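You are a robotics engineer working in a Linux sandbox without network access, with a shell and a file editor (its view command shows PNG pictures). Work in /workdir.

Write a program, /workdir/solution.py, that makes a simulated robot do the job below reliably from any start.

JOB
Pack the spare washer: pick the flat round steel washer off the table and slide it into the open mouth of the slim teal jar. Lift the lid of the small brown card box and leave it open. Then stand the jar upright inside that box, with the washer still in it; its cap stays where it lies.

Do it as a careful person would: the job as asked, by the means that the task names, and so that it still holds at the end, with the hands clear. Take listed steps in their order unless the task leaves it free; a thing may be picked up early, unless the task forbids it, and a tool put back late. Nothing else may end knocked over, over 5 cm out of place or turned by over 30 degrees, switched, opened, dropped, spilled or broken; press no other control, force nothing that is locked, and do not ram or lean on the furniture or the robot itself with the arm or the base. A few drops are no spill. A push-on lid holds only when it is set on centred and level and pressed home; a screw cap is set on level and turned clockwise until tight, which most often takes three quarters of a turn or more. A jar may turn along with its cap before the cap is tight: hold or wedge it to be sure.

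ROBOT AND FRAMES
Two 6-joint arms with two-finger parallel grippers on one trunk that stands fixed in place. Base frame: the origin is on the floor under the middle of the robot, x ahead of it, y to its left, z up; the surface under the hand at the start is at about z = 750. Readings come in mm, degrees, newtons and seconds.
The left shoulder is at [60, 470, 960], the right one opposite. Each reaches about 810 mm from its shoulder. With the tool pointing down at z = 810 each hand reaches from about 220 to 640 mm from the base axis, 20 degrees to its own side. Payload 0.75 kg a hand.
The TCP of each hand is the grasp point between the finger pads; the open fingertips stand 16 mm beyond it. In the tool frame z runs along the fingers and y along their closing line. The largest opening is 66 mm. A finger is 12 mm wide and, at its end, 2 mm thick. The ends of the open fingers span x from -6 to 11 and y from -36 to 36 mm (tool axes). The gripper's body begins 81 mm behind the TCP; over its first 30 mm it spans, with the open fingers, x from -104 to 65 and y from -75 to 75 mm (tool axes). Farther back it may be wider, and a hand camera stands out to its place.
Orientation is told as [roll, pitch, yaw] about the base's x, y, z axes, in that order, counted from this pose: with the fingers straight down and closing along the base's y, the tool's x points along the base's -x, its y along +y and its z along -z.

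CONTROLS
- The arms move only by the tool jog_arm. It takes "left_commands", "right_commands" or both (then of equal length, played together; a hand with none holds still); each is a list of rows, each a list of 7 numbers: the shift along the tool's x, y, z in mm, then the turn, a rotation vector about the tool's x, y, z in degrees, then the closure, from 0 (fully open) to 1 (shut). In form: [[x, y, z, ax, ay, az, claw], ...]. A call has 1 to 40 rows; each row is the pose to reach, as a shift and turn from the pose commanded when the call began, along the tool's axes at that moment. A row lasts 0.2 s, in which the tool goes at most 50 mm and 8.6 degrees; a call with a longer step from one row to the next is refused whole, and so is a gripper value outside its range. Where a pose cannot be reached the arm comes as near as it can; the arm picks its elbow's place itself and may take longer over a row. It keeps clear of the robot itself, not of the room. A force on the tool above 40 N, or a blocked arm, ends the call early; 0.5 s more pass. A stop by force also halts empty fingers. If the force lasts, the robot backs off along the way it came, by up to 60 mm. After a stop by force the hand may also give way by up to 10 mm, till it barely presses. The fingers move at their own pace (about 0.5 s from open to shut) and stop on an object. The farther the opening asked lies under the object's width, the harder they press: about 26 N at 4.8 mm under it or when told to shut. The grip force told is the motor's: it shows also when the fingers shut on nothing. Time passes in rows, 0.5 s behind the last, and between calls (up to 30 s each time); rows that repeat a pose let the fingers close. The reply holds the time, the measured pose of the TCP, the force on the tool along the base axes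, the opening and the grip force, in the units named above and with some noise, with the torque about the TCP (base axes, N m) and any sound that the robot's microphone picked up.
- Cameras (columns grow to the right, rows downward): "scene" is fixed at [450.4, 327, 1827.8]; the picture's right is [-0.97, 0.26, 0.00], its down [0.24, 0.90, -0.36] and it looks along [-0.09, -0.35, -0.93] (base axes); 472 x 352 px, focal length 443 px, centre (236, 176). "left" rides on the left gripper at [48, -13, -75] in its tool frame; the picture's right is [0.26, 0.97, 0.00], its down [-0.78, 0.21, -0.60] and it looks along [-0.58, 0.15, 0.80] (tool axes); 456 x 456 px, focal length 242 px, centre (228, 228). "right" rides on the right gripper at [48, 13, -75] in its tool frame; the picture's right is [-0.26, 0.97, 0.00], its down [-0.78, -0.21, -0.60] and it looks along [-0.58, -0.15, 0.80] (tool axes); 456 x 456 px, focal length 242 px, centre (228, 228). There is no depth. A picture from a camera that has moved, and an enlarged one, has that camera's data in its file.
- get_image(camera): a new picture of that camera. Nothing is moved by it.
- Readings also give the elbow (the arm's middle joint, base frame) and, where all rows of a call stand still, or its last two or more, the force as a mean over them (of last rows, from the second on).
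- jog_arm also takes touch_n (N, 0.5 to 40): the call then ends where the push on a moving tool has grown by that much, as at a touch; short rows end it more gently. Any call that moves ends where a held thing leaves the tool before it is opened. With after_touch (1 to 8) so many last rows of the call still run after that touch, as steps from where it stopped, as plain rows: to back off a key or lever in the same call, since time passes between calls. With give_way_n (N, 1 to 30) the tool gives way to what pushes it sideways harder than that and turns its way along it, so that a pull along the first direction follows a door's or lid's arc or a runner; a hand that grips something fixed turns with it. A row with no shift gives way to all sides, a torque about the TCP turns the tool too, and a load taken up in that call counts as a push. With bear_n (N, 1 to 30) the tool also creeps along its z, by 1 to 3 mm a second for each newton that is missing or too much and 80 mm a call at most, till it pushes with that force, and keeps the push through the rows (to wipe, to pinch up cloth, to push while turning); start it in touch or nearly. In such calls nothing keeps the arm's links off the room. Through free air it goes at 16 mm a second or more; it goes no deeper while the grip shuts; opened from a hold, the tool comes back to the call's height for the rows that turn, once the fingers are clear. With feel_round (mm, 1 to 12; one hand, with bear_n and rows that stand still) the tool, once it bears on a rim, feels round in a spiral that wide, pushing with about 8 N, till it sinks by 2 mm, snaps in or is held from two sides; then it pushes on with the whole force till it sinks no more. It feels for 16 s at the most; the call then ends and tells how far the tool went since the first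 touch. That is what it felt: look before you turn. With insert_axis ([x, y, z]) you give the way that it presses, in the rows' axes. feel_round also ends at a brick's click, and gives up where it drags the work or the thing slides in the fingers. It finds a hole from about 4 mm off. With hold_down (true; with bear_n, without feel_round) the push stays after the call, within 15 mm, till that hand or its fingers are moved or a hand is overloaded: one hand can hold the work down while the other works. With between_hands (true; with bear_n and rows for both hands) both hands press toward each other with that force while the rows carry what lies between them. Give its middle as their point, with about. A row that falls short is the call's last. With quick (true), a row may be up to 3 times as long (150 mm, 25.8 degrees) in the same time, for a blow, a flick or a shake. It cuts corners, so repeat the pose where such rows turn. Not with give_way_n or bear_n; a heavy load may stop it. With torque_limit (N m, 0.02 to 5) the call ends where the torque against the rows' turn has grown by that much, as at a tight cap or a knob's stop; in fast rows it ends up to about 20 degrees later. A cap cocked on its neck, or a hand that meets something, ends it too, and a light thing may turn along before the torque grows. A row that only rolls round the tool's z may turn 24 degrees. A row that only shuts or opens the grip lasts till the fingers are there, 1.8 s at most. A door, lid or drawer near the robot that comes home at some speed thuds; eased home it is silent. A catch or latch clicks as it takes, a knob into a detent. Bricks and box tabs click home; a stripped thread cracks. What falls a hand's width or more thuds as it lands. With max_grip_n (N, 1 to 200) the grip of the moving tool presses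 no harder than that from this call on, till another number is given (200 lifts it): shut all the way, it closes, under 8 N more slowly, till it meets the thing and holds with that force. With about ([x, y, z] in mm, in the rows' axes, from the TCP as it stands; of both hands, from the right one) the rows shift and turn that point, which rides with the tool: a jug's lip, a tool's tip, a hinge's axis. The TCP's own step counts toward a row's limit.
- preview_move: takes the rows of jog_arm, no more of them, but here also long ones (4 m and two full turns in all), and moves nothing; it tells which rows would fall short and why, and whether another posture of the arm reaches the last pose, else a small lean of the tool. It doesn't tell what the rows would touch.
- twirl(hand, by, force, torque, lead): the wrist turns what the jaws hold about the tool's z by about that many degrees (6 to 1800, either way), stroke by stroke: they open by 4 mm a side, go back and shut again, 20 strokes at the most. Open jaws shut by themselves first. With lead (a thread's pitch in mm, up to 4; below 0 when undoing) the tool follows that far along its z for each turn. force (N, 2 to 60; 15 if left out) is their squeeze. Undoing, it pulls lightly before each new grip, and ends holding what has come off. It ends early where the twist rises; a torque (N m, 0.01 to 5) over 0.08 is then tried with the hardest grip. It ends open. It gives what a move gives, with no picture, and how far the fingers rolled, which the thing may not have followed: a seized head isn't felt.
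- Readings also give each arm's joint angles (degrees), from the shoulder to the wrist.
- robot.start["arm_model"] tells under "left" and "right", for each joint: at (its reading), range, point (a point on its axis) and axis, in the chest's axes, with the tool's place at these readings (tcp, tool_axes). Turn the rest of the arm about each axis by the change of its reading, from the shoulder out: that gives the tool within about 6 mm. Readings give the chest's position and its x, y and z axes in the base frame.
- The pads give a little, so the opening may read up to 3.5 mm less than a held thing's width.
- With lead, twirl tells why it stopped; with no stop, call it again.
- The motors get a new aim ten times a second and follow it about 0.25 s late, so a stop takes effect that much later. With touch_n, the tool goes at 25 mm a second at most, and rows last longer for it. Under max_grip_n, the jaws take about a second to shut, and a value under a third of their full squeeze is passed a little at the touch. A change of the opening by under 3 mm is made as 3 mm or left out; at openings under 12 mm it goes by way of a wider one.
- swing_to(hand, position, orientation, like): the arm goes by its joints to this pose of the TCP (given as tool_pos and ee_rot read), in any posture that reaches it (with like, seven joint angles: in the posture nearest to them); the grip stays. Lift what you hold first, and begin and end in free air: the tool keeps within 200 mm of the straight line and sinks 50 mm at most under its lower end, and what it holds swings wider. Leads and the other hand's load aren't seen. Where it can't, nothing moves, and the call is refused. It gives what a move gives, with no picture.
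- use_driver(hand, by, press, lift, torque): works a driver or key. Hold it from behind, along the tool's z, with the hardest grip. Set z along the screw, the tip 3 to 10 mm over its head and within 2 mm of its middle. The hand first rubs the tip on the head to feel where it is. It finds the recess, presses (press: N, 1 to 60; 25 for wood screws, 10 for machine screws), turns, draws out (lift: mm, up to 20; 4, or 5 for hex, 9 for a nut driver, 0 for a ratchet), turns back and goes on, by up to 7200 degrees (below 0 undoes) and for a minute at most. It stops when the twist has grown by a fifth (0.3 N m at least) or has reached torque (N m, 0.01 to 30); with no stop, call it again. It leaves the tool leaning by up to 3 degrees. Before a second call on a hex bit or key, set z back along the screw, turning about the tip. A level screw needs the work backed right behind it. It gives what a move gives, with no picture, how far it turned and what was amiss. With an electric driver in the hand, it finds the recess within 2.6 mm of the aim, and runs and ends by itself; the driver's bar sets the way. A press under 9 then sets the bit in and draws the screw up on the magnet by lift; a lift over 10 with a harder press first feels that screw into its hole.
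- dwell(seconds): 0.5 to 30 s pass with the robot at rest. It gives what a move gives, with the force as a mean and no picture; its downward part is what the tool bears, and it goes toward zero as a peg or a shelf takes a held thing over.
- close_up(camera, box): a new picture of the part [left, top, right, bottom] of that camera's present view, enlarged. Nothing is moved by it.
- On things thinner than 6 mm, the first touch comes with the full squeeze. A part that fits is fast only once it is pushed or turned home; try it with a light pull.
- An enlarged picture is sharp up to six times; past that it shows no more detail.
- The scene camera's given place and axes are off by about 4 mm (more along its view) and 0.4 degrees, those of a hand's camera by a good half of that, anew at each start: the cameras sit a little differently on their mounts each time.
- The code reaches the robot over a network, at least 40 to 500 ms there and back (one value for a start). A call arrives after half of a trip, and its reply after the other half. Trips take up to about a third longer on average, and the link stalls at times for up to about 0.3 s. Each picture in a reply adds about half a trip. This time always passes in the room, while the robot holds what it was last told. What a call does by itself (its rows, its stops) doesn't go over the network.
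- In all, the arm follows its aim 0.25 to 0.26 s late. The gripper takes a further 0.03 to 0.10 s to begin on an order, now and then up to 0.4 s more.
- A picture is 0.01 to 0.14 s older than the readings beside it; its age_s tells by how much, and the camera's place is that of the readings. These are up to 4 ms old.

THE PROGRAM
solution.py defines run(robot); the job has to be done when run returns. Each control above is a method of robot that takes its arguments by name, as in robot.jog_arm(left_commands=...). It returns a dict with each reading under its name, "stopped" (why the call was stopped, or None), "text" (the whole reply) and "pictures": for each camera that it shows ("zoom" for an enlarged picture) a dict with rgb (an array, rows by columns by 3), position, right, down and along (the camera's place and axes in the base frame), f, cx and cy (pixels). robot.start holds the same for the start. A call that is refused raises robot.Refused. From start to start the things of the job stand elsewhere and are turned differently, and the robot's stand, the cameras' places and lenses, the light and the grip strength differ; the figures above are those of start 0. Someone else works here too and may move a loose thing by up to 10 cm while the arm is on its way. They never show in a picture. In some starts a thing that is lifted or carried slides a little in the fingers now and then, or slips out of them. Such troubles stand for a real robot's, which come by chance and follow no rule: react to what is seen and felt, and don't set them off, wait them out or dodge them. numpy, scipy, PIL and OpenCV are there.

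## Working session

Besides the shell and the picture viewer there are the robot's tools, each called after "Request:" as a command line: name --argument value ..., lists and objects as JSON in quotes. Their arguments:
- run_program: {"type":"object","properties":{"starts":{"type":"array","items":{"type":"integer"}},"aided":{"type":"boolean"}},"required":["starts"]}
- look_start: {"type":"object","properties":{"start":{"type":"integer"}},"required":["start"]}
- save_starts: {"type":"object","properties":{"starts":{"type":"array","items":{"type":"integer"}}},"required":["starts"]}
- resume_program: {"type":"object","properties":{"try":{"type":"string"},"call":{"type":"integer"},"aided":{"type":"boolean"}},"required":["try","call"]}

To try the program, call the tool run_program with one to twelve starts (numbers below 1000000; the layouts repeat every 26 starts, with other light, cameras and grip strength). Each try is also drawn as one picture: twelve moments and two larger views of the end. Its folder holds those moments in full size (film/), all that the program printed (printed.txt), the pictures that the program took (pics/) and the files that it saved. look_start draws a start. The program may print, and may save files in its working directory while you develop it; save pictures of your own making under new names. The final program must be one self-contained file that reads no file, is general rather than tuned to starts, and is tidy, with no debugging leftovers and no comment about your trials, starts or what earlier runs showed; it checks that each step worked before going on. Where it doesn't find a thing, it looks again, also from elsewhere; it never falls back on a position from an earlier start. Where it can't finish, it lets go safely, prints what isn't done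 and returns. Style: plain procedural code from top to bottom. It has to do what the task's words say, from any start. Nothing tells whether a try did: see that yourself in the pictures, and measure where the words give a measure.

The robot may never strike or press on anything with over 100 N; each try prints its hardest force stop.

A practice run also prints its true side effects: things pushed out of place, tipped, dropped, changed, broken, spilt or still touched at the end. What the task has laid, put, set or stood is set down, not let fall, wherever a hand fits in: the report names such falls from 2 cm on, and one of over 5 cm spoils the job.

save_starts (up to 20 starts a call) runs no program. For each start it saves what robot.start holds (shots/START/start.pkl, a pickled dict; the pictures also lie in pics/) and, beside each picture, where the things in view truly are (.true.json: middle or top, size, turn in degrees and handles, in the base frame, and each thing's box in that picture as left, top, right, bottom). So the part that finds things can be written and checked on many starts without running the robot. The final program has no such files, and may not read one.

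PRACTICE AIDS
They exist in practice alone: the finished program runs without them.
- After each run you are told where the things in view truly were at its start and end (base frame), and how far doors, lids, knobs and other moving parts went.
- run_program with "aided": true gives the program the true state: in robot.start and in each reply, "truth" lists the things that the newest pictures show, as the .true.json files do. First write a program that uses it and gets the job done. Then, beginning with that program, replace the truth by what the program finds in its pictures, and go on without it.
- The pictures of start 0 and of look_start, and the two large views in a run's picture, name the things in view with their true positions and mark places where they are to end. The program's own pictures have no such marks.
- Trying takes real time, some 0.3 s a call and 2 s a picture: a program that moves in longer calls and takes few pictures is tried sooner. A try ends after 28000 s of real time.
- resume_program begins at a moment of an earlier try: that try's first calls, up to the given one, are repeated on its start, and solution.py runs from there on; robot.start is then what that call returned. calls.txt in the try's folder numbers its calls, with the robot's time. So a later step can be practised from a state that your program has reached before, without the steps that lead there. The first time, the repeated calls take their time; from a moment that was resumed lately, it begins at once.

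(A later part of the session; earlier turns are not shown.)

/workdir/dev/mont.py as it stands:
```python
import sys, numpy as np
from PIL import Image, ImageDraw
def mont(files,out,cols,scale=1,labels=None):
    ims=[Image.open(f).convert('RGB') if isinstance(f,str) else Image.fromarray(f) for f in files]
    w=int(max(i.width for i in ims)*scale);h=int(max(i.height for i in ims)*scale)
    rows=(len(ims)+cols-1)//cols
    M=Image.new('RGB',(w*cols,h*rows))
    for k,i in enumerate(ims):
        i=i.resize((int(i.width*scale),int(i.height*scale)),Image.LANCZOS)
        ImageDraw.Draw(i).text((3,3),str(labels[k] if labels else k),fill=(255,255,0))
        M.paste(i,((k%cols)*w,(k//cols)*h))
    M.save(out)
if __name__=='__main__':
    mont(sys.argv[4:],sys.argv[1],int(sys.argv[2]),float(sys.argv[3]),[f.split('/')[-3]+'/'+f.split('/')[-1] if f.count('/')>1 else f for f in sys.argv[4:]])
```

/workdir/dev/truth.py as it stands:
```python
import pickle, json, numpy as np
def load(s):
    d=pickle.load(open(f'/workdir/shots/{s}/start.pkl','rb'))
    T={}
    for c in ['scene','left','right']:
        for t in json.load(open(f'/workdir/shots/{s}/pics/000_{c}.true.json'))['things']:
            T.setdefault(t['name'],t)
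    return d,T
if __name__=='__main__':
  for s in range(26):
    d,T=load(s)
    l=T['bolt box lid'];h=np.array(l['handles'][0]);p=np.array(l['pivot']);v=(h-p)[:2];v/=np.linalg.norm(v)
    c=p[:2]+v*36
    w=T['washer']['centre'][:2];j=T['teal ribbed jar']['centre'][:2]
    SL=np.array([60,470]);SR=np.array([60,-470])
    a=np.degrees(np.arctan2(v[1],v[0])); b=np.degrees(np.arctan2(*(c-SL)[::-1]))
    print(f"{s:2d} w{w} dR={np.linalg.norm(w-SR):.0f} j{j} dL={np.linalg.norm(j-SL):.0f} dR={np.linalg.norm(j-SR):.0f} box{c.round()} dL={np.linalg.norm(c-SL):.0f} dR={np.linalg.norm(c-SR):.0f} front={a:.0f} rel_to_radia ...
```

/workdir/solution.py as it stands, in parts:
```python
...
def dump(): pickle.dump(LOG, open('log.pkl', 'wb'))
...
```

View /workdir/dev/m1.png

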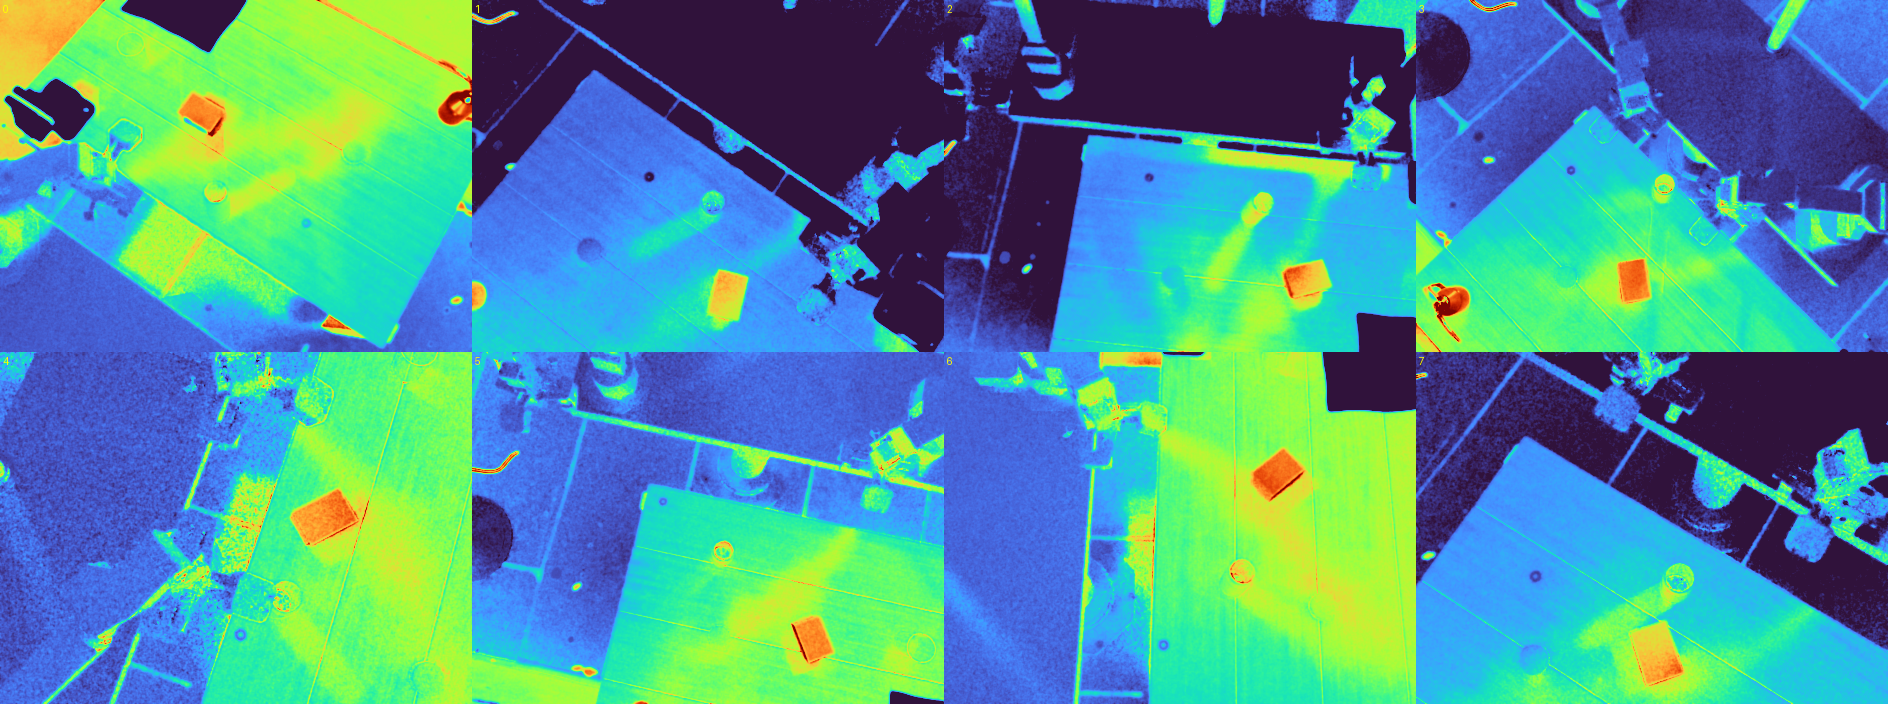

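```bash
mkdir -p /workdir/src; cd /workdir/src; cat > a_head.py <<'E'
"""Pack the spare washer: washer into the jar, box lid up, jar into the box.

Lengths are in mm, angles in degrees.  A pose is a pair (position, rotation matrix).
The arms' readings are some degrees off, so every fine move follows a look with a hand
camera, in which the outline of a thing of known shape tells where the hand really is.
"""
import cv2
import numpy as np
from scipy.spatial.transform import Rotation

TABLE = 750.0
UP = np.array([0.0, 0.0, 1.0])
WORK_AREA = ((150.0, 850.0), (-480.0, 520.0))

# The things, each in a frame at the middle of its foot.  The box's front is its +x.
WASHER_R, WASHER_HOLE_R, WASHER_H = 12.0, 6.5, 2.5
JAR_R, JAR_H, NECK_R, MOUTH_R = 32.0, 195.0, 27.8, 26.4
BOX_X, BOX_Y, BOX_H, CARD = 36.0, 56.0, 50.0, 1.5
LID_LENGTH, LID_OPEN = 80.0, 130.0

# The open +y finger in the tool frame: the corners of its outline as its camera sees it.
FINGER_OUTLINE = np.array([[-21.8, 38.4, -44.2], [-1.6, 33.3, 16.0], [8.7, 33.4, 16.0], [14.2, 45.8, -11.7]])
FINGER_ROOT = np.array([[-27.0, 39.0, -62.0], [25.0, 39.0, -62.0], [24.0, 68.0, -62.0], [-20.0, 68.0, -62.0]])
TIP_X, TIP_Z, FULL_OPENING = 3.5, 16.0, 66.0

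# The arm: link lengths, and the ranges of waist, shoulder, elbow, forearm, wrist and roll.
SIDE = {"left": -1.0, "right": 1.0}
UPPER_ARM, ELBOW_OFFSET, FOREARM, WRIST_TO_TCP = 300.0, 59.55, 300.0, 199.8
JOINT_LOW = np.array([-175.0, -104.0, 2.0, -175.0, -105.0, -175.0])
JOINT_HIGH = np.array([175.0, 70.0, 178.0, 175.0, 126.0, 175.0])
TOOL_DOWN = np.diag([-1.0, 1.0, -1.0])


class Trouble(Exception):
    """A step that cannot be finished."""


# ---------------------------------------------------------------- geometry

def unit(v):
    return v / np.linalg.norm(v, axis=-1, keepdims=True)


def turn(vector):
    """The rotation matrix of a rotation vector."""
    return cv2.Rodrigues(np.radians(np.asarray(vector, float)))[0]


def turn_vector(rotation):
    return Rotation.from_matrix(rotation).as_rotvec(degrees=True)


def rot_x(angle):
    return turn([angle, 0, 0])


def rot_y(angle):
    return turn([0, angle, 0])


def rot_z(angle):
    return turn([0, 0, angle])


def heading(v):
    return np.degrees(np.arctan2(v[1], v[0]))


def tilt_of(rotation):
    return np.degrees(np.arccos(np.clip(rotation[2, 2], -1, 1)))


def placed(pose, points):
    """Points of a thing's own frame in the base frame."""
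    return pose[0] + np.asarray(points, float) @ pose[1].T


def seen_from(pose, points):
    """Points of the base frame in a thing's own frame."""
    return (np.asarray(points, float) - pose[0]) @ pose[1]


def on_table(xy, yaw=0.0):
    return np.array([xy[0], xy[1], TABLE]), rot_z(yaw)


def circle(radius, z, angles):
    """Points of a level circle, and its tangents."""
    c, s = np.cos(np.radians(angles)), np.sin(np.radians(angles))
    return np.stack([radius * c, radius * s, z + 0 * c], 1), np.stack([-s, c, 0 * c], 1)


def block(x0, x1, y0, y1, z0, z1):
    return np.array([[x, y, z] for x in (x0, x1) for y in (y0, y1) for z in (z0, z1)], float)


def lid_point(along, across, above, angle):
    """A point of the lid, measured from its hinge, in the box's frame."""
    return np.array([-BOX_X, 0.0, BOX_H]) + rot_y(-angle) @ [along, across, above]


def box_parts(lid_angle):
    """The corners of the box's body and of its lid."""
    lid = [lid_point(*corner, lid_angle) for corner in block(0, LID_LENGTH, -BOX_Y, BOX_Y, 0, CARD)]
    return [block(-BOX_X, BOX_X, -BOX_Y, BOX_Y, 0, BOX_H), np.array(lid)]


E
cat > b_vision.py <<'E'
# ---------------------------------------------------------------- pictures

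LIGHT, WARM, TEAL = np.eye(3)


def make_view(picture, eye=None, axes=None):
    """A picture as three maps (lightness, red over blue, green over red) with its camera."""
    logs = np.log(cv2.GaussianBlur(picture["rgb"].astype(np.float32), (0, 0), 0.8) + 8)
    maps = np.stack([logs.mean(2), logs[..., 0] - logs[..., 2], logs[..., 1] - logs[..., 0]], -1)
    return {
        "maps": maps,
        "eye": np.array(picture["position"], float) if eye is None else eye,
        "axes": np.array([picture[k] for k in ("right", "down", "along")], float) if axes is None else axes,
        "f": picture["f"],
        "centre": np.array([picture["cx"], picture["cy"]], float),
        "hidden": np.zeros(maps.shape[:2], np.uint8),
    }


def project(view, points):
    local = (np.asarray(points, float) - view["eye"]) @ view["axes"].T
    return view["centre"] + view["f"] * local[..., :2] / np.maximum(local[..., 2:], 1.0)


def sample(image, pixels):
    """An image's values at an array of pixels that has two leading axes."""
    grid = np.clip(pixels - 0.5, -10, 5000).astype(np.float32)
    return cv2.remap(image, grid, None, cv2.INTER_LINEAR, borderMode=cv2.BORDER_REPLICATE)


def in_sight(view, pixels):
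    height, width = view["hidden"].shape
    inside = ((pixels > 2) & (pixels < [width - 2, height - 2])).all(-1)
    index = np.clip(pixels, 0, [width - 1, height - 1]).astype(int)
    return inside & (view["hidden"][index[..., 1], index[..., 0]] == 0)


def hide(view, points, margin=3):
    """Marks the part of a view that a convex body with these corners covers."""
    hull = cv2.convexHull(np.clip(project(view, points), -20000, 20000).astype(np.int32))
    cv2.fillConvexPoly(view["hidden"], hull, 1)
    cv2.polylines(view["hidden"], [hull], True, 1, 2 * margin)


# ---------------------------------------------------------------- outlines
# An outline function takes the eye, in the thing's frame, and gives a list of edges:
# (points, tangents, contrast).  Seen from the eye the thing lies to the left of the
# tangents, and its colour exceeds that on the other side by the mix of maps in contrast.

def straight_edge(a, b, contrast, spacing=3.0):
    count = max(2, int(np.linalg.norm(b - a) / spacing))
    return a + np.outer(np.linspace(0.08, 0.92, count), b - a), np.tile(unit(b - a), (count, 1)), contrast


def convex_outline(parts, eye, contrast):
    """The outline of a union of convex bodies."""
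    along = unit(np.mean(np.concatenate(parts), 0) - eye)
    right = unit(np.cross(along, [0.3, 0.5, 0.8]))
    view = {"eye": eye, "axes": np.array([right, np.cross(along, right), along]), "f": 1000.0, "centre": 0.0}
    flat = [project(view, part).astype(np.float32) for part in parts]
    orders = [cv2.convexHull(points, clockwise=True, returnPoints=False).ravel() for points in flat]
    edges = []
    for i, (part, order) in enumerate(zip(parts, orders)):
        for a, b in zip(part[order], part[np.roll(order, -1)]):
            if np.linalg.norm(b - a) < 6:
                continue
            points, tangents, _ = straight_edge(a, b, contrast)
            free = np.array([all(cv2.pointPolygonTest(flat[k][orders[k]], tuple(pixel), True) < (-1 if k < i else 1)
                                 for k in range(len(parts)) if k != i) for pixel in project(view, points)])
            edges.append((points[free], tangents[free], contrast))
    return edges


def box_outline(lid_angle):
    return lambda eye: convex_outline(box_parts(lid_angle), eye, 5.0 * WARM)


def washer_outline(eye):
    facing = heading(eye)
    near, far = facing + np.arange(-85, 86, 7.0), facing + np.arange(95, 266, 7.0)
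    edges = [circle(WASHER_R, WASHER_H, far), circle(WASHER_R, WASHER_H, near)]
    for angles in (near, far):
        points, tangents = circle(WASHER_HOLE_R, WASHER_H, angles[::2])
        edges.append((points, -tangents))
    return [(points, tangents, -5.0 * WARM) for points, tangents in edges]


def jar_radius(z):
    return np.interp(z, [0, 4, 166, 179, JAR_H], [29.0, 31.5, 31.5, NECK_R, NECK_R])


def jar_outline(eye):
    facing, distance = heading(eye), np.hypot(eye[0], eye[1])
    edges = []
    if distance > JAR_R + 8:
        heights = np.arange(10.0, 190.0, 4.0)
        radii = jar_radius(heights)
        spread = np.degrees(np.arccos(radii / distance))
        for side in (-1, 1):
            points = circle(radii, heights, facing + side * spread)[0]
            edges.append((points, np.tile(side * UP, (len(points), 1)), 3.0 * TEAL))
        edges.append((*circle(30.0, 1.0, facing + np.linspace(-0.8, 0.8, 20) * spread[0]), 3.0 * TEAL))
        edges.append((*circle(NECK_R, JAR_H, facing + np.linspace(spread[-1] + 8, 352 - spread[-1], 30)), 3.0 * TEAL))
    else:
        edges.append((*circle(NECK_R, JAR_H, np.arange(0, 360, 9.0)), 3.0 * TEAL))
    edges.append((*circle(MOUTH_R, JAR_H, np.arange(0, 360, 9.0)), -2.0 * LIGHT))
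    return edges


def finger_outline(_eye):
    edges = []
    for corners in (FINGER_OUTLINE, FINGER_OUTLINE[::-1] * [1, -1, 1]):
        edges += [straight_edge(a, b, -1.5 * LIGHT, min(2.0, np.linalg.norm(b - a) / 10))
                  for a, b in zip(corners, corners[1:])]
    return edges


# ---------------------------------------------------------------- fitting outlines to pictures

def outline_in_view(view, outline, pose):
    """An outline's points in the base frame, their pixels, outward normals and contrasts."""
    edges = outline(seen_from(pose, view["eye"]))
    points = placed(pose, np.concatenate([edge[0] for edge in edges]))
    tangents = np.concatenate([edge[1] for edge in edges]) @ pose[1].T
    contrast = np.concatenate([np.tile(edge[2], (len(edge[0]), 1)) for edge in edges])
    pixels = project(view, points)
    run = unit(project(view, points + 0.1 * tangents) - pixels + 1e-9)
    return points, pixels, np.stack([-run[:, 1], run[:, 0]], 1), contrast


def best_shift(view, pixels, normals, contrast, reach, band):
    """The shift of an outline in the picture that best parts the thing's colour from the rest."""
    maps = cv2.GaussianBlur(view["maps"], (0, 0), band / 2)
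    steps = np.arange(-reach, reach + 1e-6, max(band / 2, reach / 20))
    shifts = np.stack(np.meshgrid(steps, steps), -1).reshape(-1, 1, 2)
    inner, outer = pixels - band * normals + shifts, pixels + band * normals + shifts
    step = ((sample(maps, inner) - sample(maps, outer)) * contrast).sum(-1)
    score = (np.clip(step, -0.5, 1.0) * in_sight(view, inner) * in_sight(view, outer)).mean(1)
    return shifts[np.argmax(score - 0.03 * (np.linalg.norm(shifts[:, 0], axis=1) / reach) ** 2), 0]


def nearest_edges(view, pixels, normals, contrast, reach):
    """How far along each normal the best edge lies, and whether it is a clear one."""
    half = int(max(2, reach / 2))
    offsets = np.arange(-2 * int(reach) - half, 2 * int(reach) + half + 1) / 2
    line = pixels[:, None] + normals[:, None] * offsets[:, None]
    profile = (sample(view["maps"], line) * contrast[:, None]).sum(-1)
    total = np.cumsum(profile, 1) - profile / 2
    step = (2 * total[:, half:-half] - total[:, :-2 * half] - total[:, 2 * half:]) / half
    offsets = offsets[half:-half]
    rows = np.arange(len(pixels))
    best = np.clip(np.argmax(step * (1 - 0.3 * (offsets / reach) ** 2), 1), 1, len(offsets) - 2)
    before, peak, after = step[rows, best - 1], step[rows, best], step[rows, best + 1]
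    found = offsets[best] + np.clip(0.25 * (before - after) / np.minimum(before - 2 * peak + after, -1e-9), -0.5, 0.5)
    return found, (peak > 0.1) & in_sight(view, pixels + normals * found[:, None])


def align(views, outline, pose, pivot, spread, search=0.0, reach=10.0):
    """Moves a thing till its outline lies on the edges in the views.

    spread tells how far it may be off (3 shifts, 3 turns about the pivot), search how far
    in mm it is first looked for, and reach how far single edges may lie from there.
    Returns the pose and the share of the outline in sight that lies on an edge.
    """
    spread = np.maximum(np.asarray(spread, float), 1e-3)
    scales = [view["f"] / np.linalg.norm(pose[0] - view["eye"]) for view in views]
    change, fitted, share = np.zeros(6), pose, 0.0
    stages = [reach * 0.6 ** k for k in range(12) if reach * 0.6 ** k > 0.3 / max(scales) * 6] + [0.0, 0.0]
    for stage in ([None] if search else []) + stages:
        lines, misses, windows, clear, visible = [], [], [], [], []
        for view, scale in zip(views, scales):
            points, pixels, normals, contrast = outline_in_view(view, outline, fitted)
            window = max(2.5, (reach if stage is None else stage) * scale)
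            if stage is None:
                miss = normals @ best_shift(view, pixels, normals, contrast, search * scale, max(1.5, window / 2))
                good = np.ones(len(miss), bool)
            else:
                miss, good = nearest_edges(view, pixels, normals, contrast, window)
                good &= in_sight(view, pixels)
            slope = np.stack([((project(view, points + 0.01 * axis) - pixels) * normals).sum(1) * 100
                              for axis in np.eye(3)], 1)
            lines.append(np.hstack([slope, np.radians(np.cross(points - pivot - change[:3], slope))]))
            misses.append(miss)
            windows.append(np.full(len(miss), window))
            clear.append(good)
            visible.append(in_sight(view, pixels))
        lines, misses, windows, clear, visible = map(np.concatenate, (lines, misses, windows, clear, visible))
        step = np.zeros(6)
        for softness in (1.0, 0.5, 0.3, 0.2, 0.2):
            noise = softness * windows
            weights = clear / (noise ** 2 + (misses - lines @ step) ** 2) / 8
            step = np.linalg.solve((lines.T * weights) @ lines + np.diag(spread ** -2),
                                   (lines.T * weights) @ misses - change / spread ** 2)
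        change += step
        rotation = turn(change[3:])
        fitted = pivot + change[:3] + rotation @ (pose[0] - pivot), rotation @ pose[1]
        share = (clear & (abs(misses - lines @ step) < 1.3)).sum() / max(visible.sum(), 0.4 * len(visible))
    return fitted, share


# ---------------------------------------------------------------- finding things anywhere in a view

def work_grid(z, step):
    x, y = np.meshgrid(np.arange(*WORK_AREA[0], step), np.arange(*WORK_AREA[1], step), indexing="ij")
    return np.stack([x, y, np.full_like(x, z)], -1)


def peaks(score, grid, least, apart, most=4):
    """The places of the highest separate peaks of a score over the work grid."""
    score, found = score.copy(), []
    while len(found) < most and score.max() > least:
        place = grid[np.unravel_index(np.argmax(score), score.shape)][:2]
        found.append(place)
        score[np.linalg.norm(grid[..., :2] - place, axis=-1) < apart] = -np.inf
    return found


def ring_samples(view, maps, grid, radius, count, z=0.0):
    """The maps on a ring round each place of the grid, and whether these points are in sight."""
    pixels = [project(view, grid + point) for point in circle(radius, z, np.arange(count) * 360 / count)[0]]
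    return np.array([sample(maps, p) for p in pixels]), np.array([in_sight(view, p) for p in pixels])


def wood_colour(view):
    """The middle colour of the table's wood in a view."""
    pixels = project(view, work_grid(TABLE, 8.0))
    colours = sample(view["maps"], pixels)[in_sight(view, pixels)]
    if len(colours) < 10:
        return np.zeros(3)
    colours = colours[(colours[:, 0] >= np.percentile(colours[:, 0], 50))]
    return np.median(colours[colours[:, 2] <= np.percentile(colours[:, 2], 70)], 0)


def washer_places(view):
    """Small rings that are greyer than the wood all round them."""
    grid, wood = work_grid(TABLE + WASHER_H, 2.0), wood_colour(view)
    metal, seen = ring_samples(view, view["maps"], grid, 9.0, 8)
    around, _ = ring_samples(view, view["maps"], grid, 18.0, 8)
    score = np.sort(around[..., 1] - metal[..., 1], 0)[1] - np.maximum(abs(metal[..., 2].mean(0)) - 0.2, 0)
    off_wood = abs(np.median(around, 0) - wood)
    on_wood = (off_wood[..., 0] < 1.0) & (off_wood[..., 1] < 0.2) & (off_wood[..., 2] < 0.2)
    return peaks(np.where(seen.all(0) & on_wood, score, -1), grid, 0.04, 30)


def jar_places(view):
    """Tall teal columns with a dark mouth."""
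    grid, wood = work_grid(TABLE, 4.0), wood_colour(view)
    teal = np.clip((view["maps"][..., 2] - wood[2] - 0.2) / 0.15, 0, 1).astype(np.float32)
    rings = [ring_samples(view, teal, grid, 20.0, 6, z) for z in (10.0, 70.0, 130.0, JAR_H)]
    filled = np.mean([values * seen + 0.4 * ~seen for values, seen in rings], (0, 1))
    beside = np.mean([np.sort(ring_samples(view, teal, grid, 42.0, 12, z)[0], 0)[:5] for z in (10.0, 100.0, JAR_H)], (0, 1))
    mouth, seen = ring_samples(view, view["maps"], grid, 14.0, 8, JAR_H)
    dark = np.clip(wood[0] - np.sort(mouth[..., 0], 0)[2] - 0.6, 0, 0.7)
    return peaks(np.where(seen.mean(0) > 0.5, filled - beside + 0.5 * dark, -1), grid, 0.85, 60)


def box_places(view):
    """Patches of the lid's size that are browner than the wood round them."""
    grid = work_grid(TABLE + BOX_H, 4.0)
    maps = cv2.GaussianBlur(view["maps"], (0, 0), 1.5)
    inner, seen = ring_samples(view, maps, grid, 26.0, 8)
    around, _ = ring_samples(view, maps, grid, 95.0, 12)
    wood = wood_colour(view)
    score = np.sort(inner[..., 1], 0)[2] - np.maximum(np.median(around[..., 1], 0), wood[1] - 0.05)
    brown = (np.median(inner[..., 2], 0) < wood[2] + 0.05) & (np.median(inner[..., 0], 0) > wood[0] - 1.2)
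    score = cv2.GaussianBlur(np.where(brown & (seen.mean(0) > 0.6), score, 0).astype(np.float32), (0, 0), 2.5)
    return peaks(score, grid, 0.08, 100)


E
cd ../dev; cat > core.py <<'E'
import glob, sys
exec(compile(''.join(open(f).read() for f in sorted(glob.glob('/workdir/src/[a-y]_*.py'))), 'core_all', 'exec'))
import pickle
np.set_printoptions(precision=1, suppress=True, linewidth=200)
from mont import mont
def draw(view, rgb, items):
    im = rgb.copy()
    for outline, pose, col in items:
        pts, px, n, _ = outline_in_view(view, outline, pose)
        ok = in_sight(view, px)
        for p, k, o in zip(px, n, ok):
            if abs(p).max() < 3000: cv2.circle(im, (int(p[0]), int(p[1])), 1 if o else 0, col, -1)
    return im
def box_truth(T):
    l=T['bolt box lid']; ax=np.array(l['axis']); v=np.array([-ax[1],ax[0],0]); v/=np.linalg.norm(v)
    c0=np.array(l['pivot'])+36*v
    if 'bolt box' in T: c0=(c0+np.array(T['bolt box']['centre']))/2
    return on_table(c0, heading(v))
E
cat > t_find.py <<'E'
from core import *
from truth import load
import time
for s in range(40):
    d,T=load(s); out=[]
    for cam in sys.argv[1:]:
      v=make_view(d['pictures'][cam]); t=time.time()
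      for f,tr in((washer_places,T['washer']['centre']),(jar_places,T['teal ribbed jar']['centre']),(box_places,T['bolt box lid']['centre'])):
        out.append([int(np.linalg.norm(p-tr[:2])) for p in f(v)])
    print(s,out,round(time.time()-t,1), end=' | ' if s%2==0 else '\n')
E
python3 t_find.py scene
```

```text
0 [[8, 154, 98], [11], [6]] 0.5 | 1 [[12, 461, 410], [4], [25, 192, 268, 308]] 0.4
2 [[9], [9], [10]] 0.4 | 3 [[3, 135, 149, 327], [8, 299, 429], [16, 221]] 0.4
4 [[1, 715, 197], [5], [6]] 0.4 | 5 [[13], [11, 313], [15]] 0.4
6 [[1, 334, 223, 376], [6, 213], [3, 293]] 0.4 | 7 [[7], [9, 360], [7]] 0.4
8 [[8, 446, 303, 126], [7, 491], [22]] 0.4 | 9 [[5, 197, 198, 399], [5], [13]] 0.4
10 [[7, 238], [13, 359], [12, 222]] 0.4 | 11 [[6], [3], [12]] 0.4
12 [[440, 2], [3], [6]] 0.4 | 13 [[3, 306], [2], [17]] 0.4
14 [[2, 492], [8], [13]] 0.4 | 15 [[13], [16], [16]] 0.4
16 [[12, 626], [15], [4]] 0.4 | 17 [[2], [5, 235], [13]] 0.4
18 [[8, 158, 756], [7], [13]] 0.4 | 19 [[1, 396, 791], [5], [11]] 0.4
20 [[3], [4], [8]] 0.4 | 21 [[10], [1], [12]] 0.4
22 [[9, 195], [18], [7]] 0.4 | 23 [[1], [5], [15]] 0.4
24 [[5], [3], [27]] 0.4 | 25 [[5], [4, 264], [3]] 0.4
26 [[5, 97, 777, 349], [4, 328, 442], [4]] 0.4 | 27 [[13], [7], [3]] 0.4
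28 [[3, 183], [3], [11]] 0.4 | 29 [[9, 199, 737], [8], [6]] 0.4
30 [[1], [8], [14]] 0.4 | 31 [[5], [7], [6]] 0.4
32 [[7, 455, 415, 135], [6, 222], [2]] 0.4 | 33 [[2, 292], [5], [3]] 0.4
34 [[8], [11], [4]] 0.4 | 35 [[3, 267], [1], [2]] 0.4
36 [[5], [11], [2]] 0.4 | 37 [[1], [13], [18]] 0.4
38 [[6, 527, 646], [7], [4]] 0.4 | 39 [[7], [2, 397], [5]] 0.4
```

```bash
cd /workdir/src; cat > c_arm.py <<'E'
# ---------------------------------------------------------------- the arm's geometry

def shoulder_of(hand):
    return np.array([60.0, -470.0 * SIDE[hand], 960.0])


def arm_points(hand, joints):
    """The elbow, the wrist and the tool's pose at these joint angles."""
    waist, shoulder, elbow, forearm, wrist, roll = joints
    upper = rot_z(SIDE[hand] * waist) @ rot_y(shoulder)
    lower = upper @ rot_y(elbow)
    tool = lower @ rot_z(SIDE[hand] * forearm) @ rot_y(wrist) @ rot_z(SIDE[hand] * roll)
    at_elbow = shoulder_of(hand) + upper @ [ELBOW_OFFSET, 0, UPPER_ARM]
    at_wrist = at_elbow + FOREARM * lower[:, 2]
    return at_elbow, at_wrist, (at_wrist + WRIST_TO_TCP * tool[:, 2], tool)


def tool_at(hand, joints):
    return arm_points(hand, joints)[2]


def joints_for(hand, pose):
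    """The joint angles for a tool pose, with the wrist bent downward; None if it is too far."""
    to_wrist = pose[0] - WRIST_TO_TCP * pose[1][:, 2] - shoulder_of(hand)
    upper, crank = np.hypot(UPPER_ARM, ELBOW_OFFSET), np.arctan2(ELBOW_OFFSET, UPPER_ARM)
    cosine = (to_wrist @ to_wrist - upper ** 2 - FOREARM ** 2) / (2 * upper * FOREARM)
    if abs(cosine) > 1:
        return None
    bend = np.arccos(cosine)
    rise = np.arctan2(np.hypot(*to_wrist[:2]), to_wrist[2])
    shoulder = np.degrees(rise - np.arctan2(FOREARM * np.sin(bend), upper + FOREARM * cosine) - crank)
    elbow, waist = np.degrees(bend + crank), heading(to_wrist)
    rest = (rot_z(waist) @ rot_y(shoulder + elbow)).T @ pose[1]
    forearm, roll = heading(rest[:, 2]), heading([-rest[2, 0], rest[2, 1]])
    return np.array([SIDE[hand] * waist, shoulder, elbow, SIDE[hand] * forearm, tilt_of(rest), SIDE[hand] * roll])


def comfortable(joints, room=1.0):
    """Whether a posture keeps clear of the joints' ends, a stretched elbow and a straight wrist."""
    if joints is None:
        return False
    within = (joints > JOINT_LOW + 8 * room).all() and (joints < JOINT_HIGH - 8 * room).all()
    return bool(within and joints[2] > 17 + 15 * room and joints[4] > 4 + 10 * room and abs(joints[3]) < 125 - 20 * room)


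def motor_lead(hand, joints, directions):
    """How far each motor's aim has to lead the joint for it to come to rest there."""
    _, wrist, (tcp, _) = arm_points(hand, joints)
    lever = np.linalg.norm((0.75 * wrist + 0.25 * tcp - shoulder_of(hand))[:2])
    rising = np.array([0.17, -0.15, 0.0, 0.12, 0.23, 0.2])
    falling = np.array([-0.17, -0.1 - 0.0053 * lever, -0.62, -0.08, -0.28, -0.2])
    return (rising + falling) / 2 + directions * (rising - falling) / 2


def hand_down(yaw, pitch=0.0):
    """Fingers down and closing level, then swung by pitch toward the heading yaw."""
    return rot_z(yaw) @ rot_y(-pitch) @ TOOL_DOWN


def arm_balls(hand, pose, opening=FULL_OPENING, joints=None):
    """Balls (x, y, z, radius) that cover the hand and the forearm."""
    half = opening / 2
    balls = [[-68, 0, -104, 42], [42, 0, -88, 26], [0, 0, -110, 48], [0, 0, -155, 48], [0, 0, -200, 45]]
    for side in (-1, 1):
        balls += [[3, side * (half + 3), 10, 7], [2, side * (half + 7), -6, 11], [0, side * (half + 12), -26, 18],
                  [0, side * (half + 18), -58, 27], [-15, side * 52, -98, 28], [15, side * 52, -98, 28]]
    balls = np.array(balls, float)
    balls[:, :3] = placed(pose, balls[:, :3])
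    if joints is not None:
        elbow, wrist, _ = arm_points(hand, joints)
        balls = np.vstack([balls, [[*(wrist + share * (elbow - wrist)), 42] for share in (0.2, 0.4, 0.6, 0.8, 1.0)]])
    return balls


def gap_to_jar(balls, jar):
    local = seen_from(jar, balls[:, :3])
    radial = np.hypot(local[:, 0], local[:, 1]) - JAR_R
    axial = abs(local[:, 2] - JAR_H / 2) - JAR_H / 2
    outside = np.hypot(np.maximum(radial, 0), np.maximum(axial, 0))
    return (outside + np.minimum(np.maximum(radial, axial), 0) - balls[:, 3]).min()


def gap_to_box(balls, box, lid_angle):
    hinge = placed(box, lid_point(0, 0, 0, lid_angle)), box[1] @ rot_y(-lid_angle)
    gaps = []
    for pose, middle, half in ((box, [0, 0, BOX_H / 2], [BOX_X, BOX_Y, BOX_H / 2]),
                               (hinge, [LID_LENGTH / 2, 0, 0], [LID_LENGTH / 2, BOX_Y, CARD])):
        beyond = np.maximum(abs(seen_from(pose, balls[:, :3]) - middle) - half, 0)
        gaps.append((np.linalg.norm(beyond, axis=1) - balls[:, 3]).min())
    return min(gaps)


def gap_to_balls(balls, others):
    apart = np.linalg.norm(balls[:, None, :3] - others[None, :, :3], axis=-1)
    return (apart - balls[:, None, 3] - others[None, :, 3]).min()


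# ---------------------------------------------------------------- moving an arm
# The state is one dict: the robot, its last readings, what is known of the things, and for
# each hand its motors' aim, its camera's mount and the error of its readings.

def other(hand):
    return "left" if hand == "right" else "right"


def read_pose(state, hand):
    readings = state["readings"]
    rotation = Rotation.from_euler("xyz", readings[hand + "_ee_rot"], degrees=True).as_matrix() @ TOOL_DOWN
    return np.array(readings[hand + "_tool_pos"], float), rotation


def read_joints(state, hand):
    told = np.delete(np.array(state["readings"][hand + "_joint angles"], float), 2)
    finer = joints_for(hand, read_pose(state, hand))
    return finer if finer is not None and abs(finer - told).max() < 0.4 else told


def opening_of(state, hand):
    return state["readings"][hand + "_opening"]


def hand_pose(state, hand):
    """Where the tool really is, as far as the last look tells."""
    position, rotation = read_pose(state, hand)
    return position + state[hand]["shift"], state[hand]["twist"] @ rotation


def joints_to_reach(state, hand, pose):
    return joints_for(hand, (pose[0] - state[hand]["shift"], state[hand]["twist"].T @ pose[1]))


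def pose_at_joints(state, hand, joints):
    position, rotation = tool_at(hand, joints)
    return position + state[hand]["shift"], state[hand]["twist"] @ rotation


def run_rows(state, hand, aims, **options):
    """Sends motor aims as the rows of one call."""
    arm = state[hand]
    origin = tool_at(hand, arm["aim"])
    rows = []
    for aim in aims:
        position, rotation = tool_at(hand, aim)
        row = [*seen_from(origin, position), *turn_vector(origin[1].T @ rotation), arm["claw"]]
        rows.append([float(value) for value in row])
    state["readings"] = state["robot"].jog_arm(**{hand + "_commands": rows}, **options)
    arm["aim"] = aims[-1]
    return state["readings"]["stopped"]


def follow(state, hand, postures, **options):
    """Goes through these postures, one a row, leading each motor by its friction."""
    arm = state[hand]
    start = last = read_joints(state, hand)
    aims, previous = [], arm["aim"]
    for joints in postures:
        arm["directions"] = np.clip(arm["directions"] + (joints - last) / 0.06, -1, 1)
        aim = joints + motor_lead(hand, joints, arm["directions"])
        a, b = tool_at(hand, previous), tool_at(hand, aim)
        count = 1 + int(max(np.linalg.norm(b[0] - a[0]) / 46, np.linalg.norm(turn_vector(a[1].T @ b[1])) / 8.2))
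        aims += [previous + (aim - previous) * (k + 1) / count for k in range(count)]
        last, previous = joints, aim
    stopped = None
    while aims and not stopped:
        stopped = run_rows(state, hand, aims[:40], **options)
        aims = aims[40:]
    joints = read_joints(state, hand)
    likely_aim = joints + motor_lead(hand, joints, 0 if stopped else arm["directions"])
    trust = 1.0 if stopped else 0.5 * ((abs(joints - start) > 0.15) & (abs(arm["directions"]) == 1))
    arm["aim"] = arm["aim"] + trust * (likely_aim - arm["aim"])
    return stopped


def poses_between(start, end, speed):
    swing = turn_vector(end[1] @ start[1].T)
    count = 1 + int(max(np.linalg.norm(end[0] - start[0]), 5 * np.linalg.norm(swing)) / (0.2 * speed))
    return [(start[0] + share * (end[0] - start[0]), turn(share * swing) @ start[1])
            for share in np.arange(1, count + 1) / count]


def glide(state, hand, poses, speed=60.0, **options):
    """Moves the tool in straight lines through these poses, at a speed in mm a second."""
    path = [hand_pose(state, hand)]
    for pose in poses:
        path += poses_between(path[-1], pose, speed)
    postures = [joints_to_reach(state, hand, pose) for pose in path[1:]]
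    if not all(comfortable(joints, 0.0) for joints in postures):
        raise Trouble("the %s hand cannot reach there" % hand)
    return follow(state, hand, postures, **options)


def settle(state, hand, pose, tolerance=2.0, speed=60.0, tries=4):
    """Goes to a pose and corrects what the soft joints leave over; returns what still is."""
    for _ in range(tries):
        stopped = glide(state, hand, [pose], speed)
        miss = np.linalg.norm(hand_pose(state, hand)[0] - pose[0])
        if stopped or miss < tolerance:
            break
    return miss


def set_fingers(state, hand, opening, **options):
    """Opens or shuts the fingers with the arm at rest; returns the opening that results."""
    state[hand]["claw"] = float(np.clip(1 - opening / FULL_OPENING, 0, 1))
    run_rows(state, hand, [state[hand]["aim"]] * 5, **options)
    return opening_of(state, hand)


def clearance(state, hand, joints):
    """The least gap between an arm in this posture and the table, the things and the other arm."""
    balls = arm_balls(hand, pose_at_joints(state, hand, joints), opening_of(state, hand), joints)
    rest = arm_balls(other(hand), hand_pose(state, other(hand)), joints=read_joints(state, other(hand)))
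    gaps = [(balls[:, 2] - balls[:, 3]).min() - TABLE, gap_to_balls(balls, rest) - 20]
    if state["jar"] is not None:
        gaps.append(gap_to_jar(balls, state["jar"]))
    if state["box"] is not None:
        gaps.append(gap_to_box(balls, state["box"], state["lid"]))
    return min(gaps)


def postures_between(hand, start, end, speed):
    poses = [tool_at(hand, start + share * (end - start)) for share in np.linspace(0, 1, 7)]
    longest = max(max(np.linalg.norm(b[0] - a[0]), 5 * np.linalg.norm(turn_vector(a[1].T @ b[1])))
                  for a, b in zip(poses, poses[1:]))
    count = 1 + int(6 * longest / (0.2 * speed))
    return [start + (end - start) * (k + 1) / count for k in range(count)]


def raised(hand, joints, height):
    """The posture with the shoulder drawn back till the fingers are at this height."""
    joints = joints.copy()
    while tool_at(hand, joints)[0][2] < height and joints[1] > -60:
        joints[1] -= 2.0
    return joints


def travel(state, hand, goal, speed=180.0):
    """Goes to a posture by the joints, over the things if the direct way is not clear."""
    start = read_joints(state, hand)
    wanted = min(45.0, clearance(state, hand, start) - 3, clearance(state, hand, goal) - 3)
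    best, best_gap = None, -np.inf
    for height in (0, 900, 1030, 1100, 1200):
        stops = [start, raised(hand, start, height), raised(hand, goal, height), goal]
        path = [joints for a, b in zip(stops, stops[1:]) if (a != b).any() for joints in postures_between(hand, a, b, speed)]
        gap = min([clearance(state, hand, joints) for joints in path], default=wanted)
        if gap > best_gap:
            best, best_gap = path, gap
        if gap >= wanted:
            break
    if best_gap < min(wanted, 8.0):
        raise Trouble("the %s arm has no clear way" % hand)
    if best and follow(state, hand, best):
        raise Trouble("the %s arm was stopped on its way" % hand)


def park(state, hand):
    """Takes an arm up and to its own side, out of the scene camera's way."""
    goal = np.array([0.0, -20.0, 90.0, 0.0, 95.0, 0.0])
    if abs(read_joints(state, hand) - goal).max() > 15:
        travel(state, hand, goal)


def new_state(robot):
    state = {"robot": robot, "readings": robot.start, "washer": None, "jar": None, "box": None, "lid": 0.0, "done": []}
    for hand in SIDE:
        pose, camera = read_pose(state, hand), make_view(robot.start["pictures"][hand])
        joints = read_joints(state, hand)
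        state[hand] = {"aim": joints + motor_lead(hand, joints, 0), "directions": np.zeros(6), "claw": 0.0,
                       "shift": np.zeros(3), "twist": np.eye(3), "calibrated": False,
                       "camera": dict(camera, eye=seen_from(pose, camera["eye"]), axes=camera["axes"] @ pose[1])}
    state["scene"] = {"camera": make_view(robot.start["pictures"]["scene"])}
    return state


E
cat > d_look.py <<'E'
# ---------------------------------------------------------------- looking

def camera_now(state, name):
    """The whole view of a camera as it stands now, without a new picture."""
    camera = state[name]["camera"]
    if name == "scene":
        return camera
    pose = hand_pose(state, name)
    return dict(camera, eye=placed(pose, camera["eye"]), axes=camera["axes"] @ pose[1].T)


def take_view(state, name, around=None, margin=0.0):
    """A new view from a camera, enlarged round some points if they are given."""
    camera = camera_now(state, name)
    size = np.array(camera["hidden"].shape[::-1], float)
    share = 1.0
    if around is not None:
        pixels = np.clip(project(camera, around), 0, size)
        pad = margin * camera["f"] / np.linalg.norm(np.mean(around, 0) - camera["eye"])
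        share = max(((np.ptp(pixels, axis=0) + 2 * pad) / size).max(), 1 / 6)
    if share > 0.9:
        picture = state["robot"].get_image(camera=name)["pictures"][name]
    else:
        middle = np.clip((pixels.min(0) + pixels.max(0)) / 2, share * size / 2, size - share * size / 2)
        frame = [int(round(value)) for value in (*(middle - share * size / 2), *(middle + share * size / 2))]
        picture = state["robot"].close_up(camera=name, box=frame)["pictures"]["zoom"]
    view = make_view(picture, camera["eye"], camera["axes"])
    if name != "scene":
        for finger in finger_corners(state, name):
            hide(view, finger, int(1 + view["f"] / (100 if state[name]["calibrated"] else 20)))
    return view


def finger_corners(state, hand):
    corners = np.vstack([FINGER_OUTLINE, FINGER_ROOT]) - [0, (FULL_OPENING - opening_of(state, hand)) / 2, 0]
    return [placed(hand_pose(state, hand), corners * [1, side, 1]) for side in (-1, 1)]


def calibrate_camera(state, hand):
    """Finds a hand camera's true mount from the open fingers, seen against the table."""
    arm = state[hand]
    if arm["calibrated"] or opening_of(state, hand) < FULL_OPENING - 1:
        return
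    camera = arm["camera"]
    view = make_view(state["robot"].get_image(camera=hand)["pictures"][hand], camera["eye"], camera["axes"])
    fingers, share = align([view], finger_outline, (np.zeros(3), np.eye(3)), camera["eye"],
                           [3, 3, 3, 0.25, 0.25, 0.25], search=1.5, reach=1.2)
    if share > 0.75:
        arm["camera"] = dict(camera, eye=seen_from(fingers, camera["eye"]), axes=camera["axes"] @ fingers[1])
        arm["calibrated"] = True


def correct_hand(state, hand, seen, known):
    """Takes the difference between where a thing seems to be and where it is as the hand's error."""
    position, rotation = hand_pose(state, hand)
    back = known[1] @ seen[1].T
    state[hand]["shift"] = state[hand]["shift"] + placed(known, seen_from(seen, position)) - position
    state[hand]["twist"] = back @ state[hand]["twist"]


SHAPES = {
    "washer": (washer_places, block(-WASHER_R, WASHER_R, -WASHER_R, WASHER_R, 0, WASHER_H)),
    "jar": (jar_places, block(-JAR_R, JAR_R, -JAR_R, JAR_R, 0, JAR_H)),
    "box": (box_places, block(-BOX_X, LID_LENGTH - BOX_X, -BOX_Y, BOX_Y, 0, BOX_H)),
}


def outline_of(state, thing):
    return {"washer": washer_outline, "jar": jar_outline, "box": box_outline(state["lid"])}[thing]


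def search_view(state, name, thing):
    """Looks for a thing anywhere in a camera's view and checks each likely place close up."""
    places, corners = SHAPES[thing]
    tilt = 0.4 if name == "scene" else 3.0
    yaws = np.arange(0, 360, 20.0) if thing == "box" else [0.0]
    best, best_share = None, 0.55
    for place in places(take_view(state, name)):
        view = take_view(state, name, placed(on_table(place), corners), 45 if thing == "box" else 15)
        for yaw in yaws:
            pose = on_table(place, yaw)
            pose, share = align([view], outline_of(state, thing), pose, pose[0], [20, 20, 3 * tilt, tilt, tilt, 12],
                                search=25 if thing == "box" else 10, reach=3 if thing == "washer" else 8)
            if share > best_share:
                best, best_share = on_table(pose[0], heading(pose[1][:, 0])), share
        if best_share > 0.75:
            break
    return best


def fix_on(state, hand, thing, first=False):
    """Corrects the hand's pose from a close view of a thing; returns whether it was seen."""
    calibrate_camera(state, hand)
    known, tcp = state[thing], hand_pose(state, hand)[0]
    doubt = (22 + 0.1 * np.linalg.norm(known[0] - tcp)) if first else 10.0
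    view = take_view(state, hand, placed(known, SHAPES[thing][1]), doubt)
    turns = [3.0, 3.0, 3.0 if thing == "box" else 0.0] if first else [1.5, 1.5, 1.5 if thing == "box" else 0.0]
    seen, share = align([view], outline_of(state, thing), known, tcp, [doubt / 2] * 3 + turns,
                        search=doubt, reach=3 if thing == "washer" else 8)
    print("fix", hand, thing, round(share, 2), seen[0] - known[0], turn_vector(seen[1] @ known[1].T))  # DEV
    DEBUG.append((view, outline_of(state, thing), known, seen, thing))  # DEV
    if share > 0.6:
        correct_hand(state, hand, seen, known)
    return share > 0.6


E
cat > z_dev.py <<'E'
import pickle
np.set_printoptions(precision=1, suppress=True, linewidth=200)
DEBUG, LOG = [], []
class Recorder:
    def __init__(self, robot): self._r = robot; self.start = robot.start; self.Refused = robot.Refused; self.n = 0; LOG.append(('start', {}, robot.start))
    def __getattr__(self, name):
        f = getattr(self._r, name)
        def call(**kw):
            r = f(**kw); self.n += 1; LOG.append((name, kw, r))
            if r.get('stopped'): print('  call', self.n, 'stopped:', r['stopped'])
            return r
        return call
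_make_view = make_view
def make_view(picture, *a):
    v = _make_view(picture, *a); v['rgb'] = picture['rgb']; return v
def truth(name):
    for _, _, r in LOG[::-1]:
        for t in r.get('truth') or []:
            if t['name'] == name: return t
def dev_dump():
    ims = []
    for view, outline, before, after, tag in DEBUG:
        im = view['rgb'].copy()
        for pose, col in ((before, (0, 0, 255)), (after, (255, 0, 0))):
            _, px, _, _ = outline_in_view(view, outline, pose)
            for p, o in zip(px, in_sight(view, px)):
                if o: cv2.circle(im, (int(p[0]), int(p[1])), 1, col, -1)
        cv2.putText(im, '%d %s' % (len(ims), tag), (4, 14), 0, .5, (255, 255, 0))
        ims.append(im); cv2.imwrite('fit_%02d.jpg' % (len(ims)-1), im[..., ::-1])
    pickle.dump({'log': LOG, 'fits': [({k: v for k, v in view.items() if k != 'maps'}, a, b, tag) for view, _, a, b, tag in DEBUG]}, open('log.pkl', 'wb'))
_run = run
def run(robot):
    try: _run(Recorder(robot))
    finally: dev_dump()
E
cat > ../dev/build.sh <<'E'
#!/bin/bash
# build.sh [experiment.py] : development build;  build.sh final : clean build
cd /workdir
if [ "$1" = final ]; then cat src/[a-y]_*.py | grep -v '# DEV$' > solution.py
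else cat src/[a-y]_*.py $1 src/z_dev.py > solution.py; fi
python3 -m py_compile solution.py
E
chmod +x ../dev/build.sh
cat > ../dev/x1.py <<'E'
def run(robot):
    state = new_state(robot)
    hp = hand_pose(state, 'left')
    take_view(state, 'scene', placed(hp, block(-120, 80, -90, 90, -200, 16)), 10)
    for hand in SIDE: park(state, hand)
    for thing, name in (('washer', 'washer'), ('jar', 'teal ribbed jar'), ('box', 'bolt box')):
        state[thing] = search_view(state, 'scene', thing)
        print(thing, state[thing][0], round(heading(state[thing][1][:, 0])), truth(name))
    h = 'right'
    w = state['washer'][0]
    R = hand_down(heading(w-shoulder_of(h)), 0)
    at = lambda z: (w + [0, 0, z] - R @ [TIP_X, 0, TIP_Z], R)
    travel(state, h, joints_to_reach(state, h, at(110)))
    fix_on(state, h, 'washer', True)
    print(state[h]['calibrated'], state[h]['camera']['eye'])
    for z in (110, 60, 30, 30, 12):
        print('miss', settle(state, h, at(z)))
        fix_on(state, h, 'washer')
        print(state[h]['shift'], turn_vector(state[h]['twist']))
    set_fingers(state, h, 42)
    fix_on(state, h, 'washer')
    settle(state, h, at(10), 1.5)
    glide(state, h, [at(-4)], 20)
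    print('down', seen_from(hand_pose(state, h), w), state['readings']['right_contact_force'])
    fix_on(state, h, 'washer')
    print('down', seen_from(hand_pose(state, h), w))
    print('grip', set_fingers(state, h, 0), state['readings']['right_grip_force'])
    take_view(state, h, placed(state['washer'], SHAPES['washer'][1]), 10)
    glide(state, h, [at(30)], 30)
    print('grip', opening_of(state, h))
    take_view(state, h, placed(hand_pose(state, h), [[3, 0, 16]]), 25)
    j = state['jar'][0]
    for pitch in range(0, 70, 5):
        R = hand_down(heading(j-shoulder_of(h)), pitch)
        at = lambda z: (j + [0, 0, JAR_H+z] - R @ [TIP_X, 0, TIP_Z], R)
        if comfortable(joints_to_reach(state, h, at(60))): break
    print('pitch', pitch)
    travel(state, h, joints_to_reach(state, h, at(60)), 120)
    print('grip', opening_of(state, h))
    take_view(state, h)
    fix_on(state, h, 'jar', True)
    settle(state, h, at(25))
    fix_on(state, h, 'jar')
    settle(state, h, at(-5))
    take_view(state, h)
    print(set_fingers(state, h, 32), state['readings']['text'][-200:])
    glide(state, h, [at(50)])
    take_view(state, h)
    take_view(state, 'scene')
E
../dev/build.sh dev/x1.py; sed -i 's/^import pickle$/import pickle\nDEBUG = []/' ../dev/core.py
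```

```text
(no output)
```

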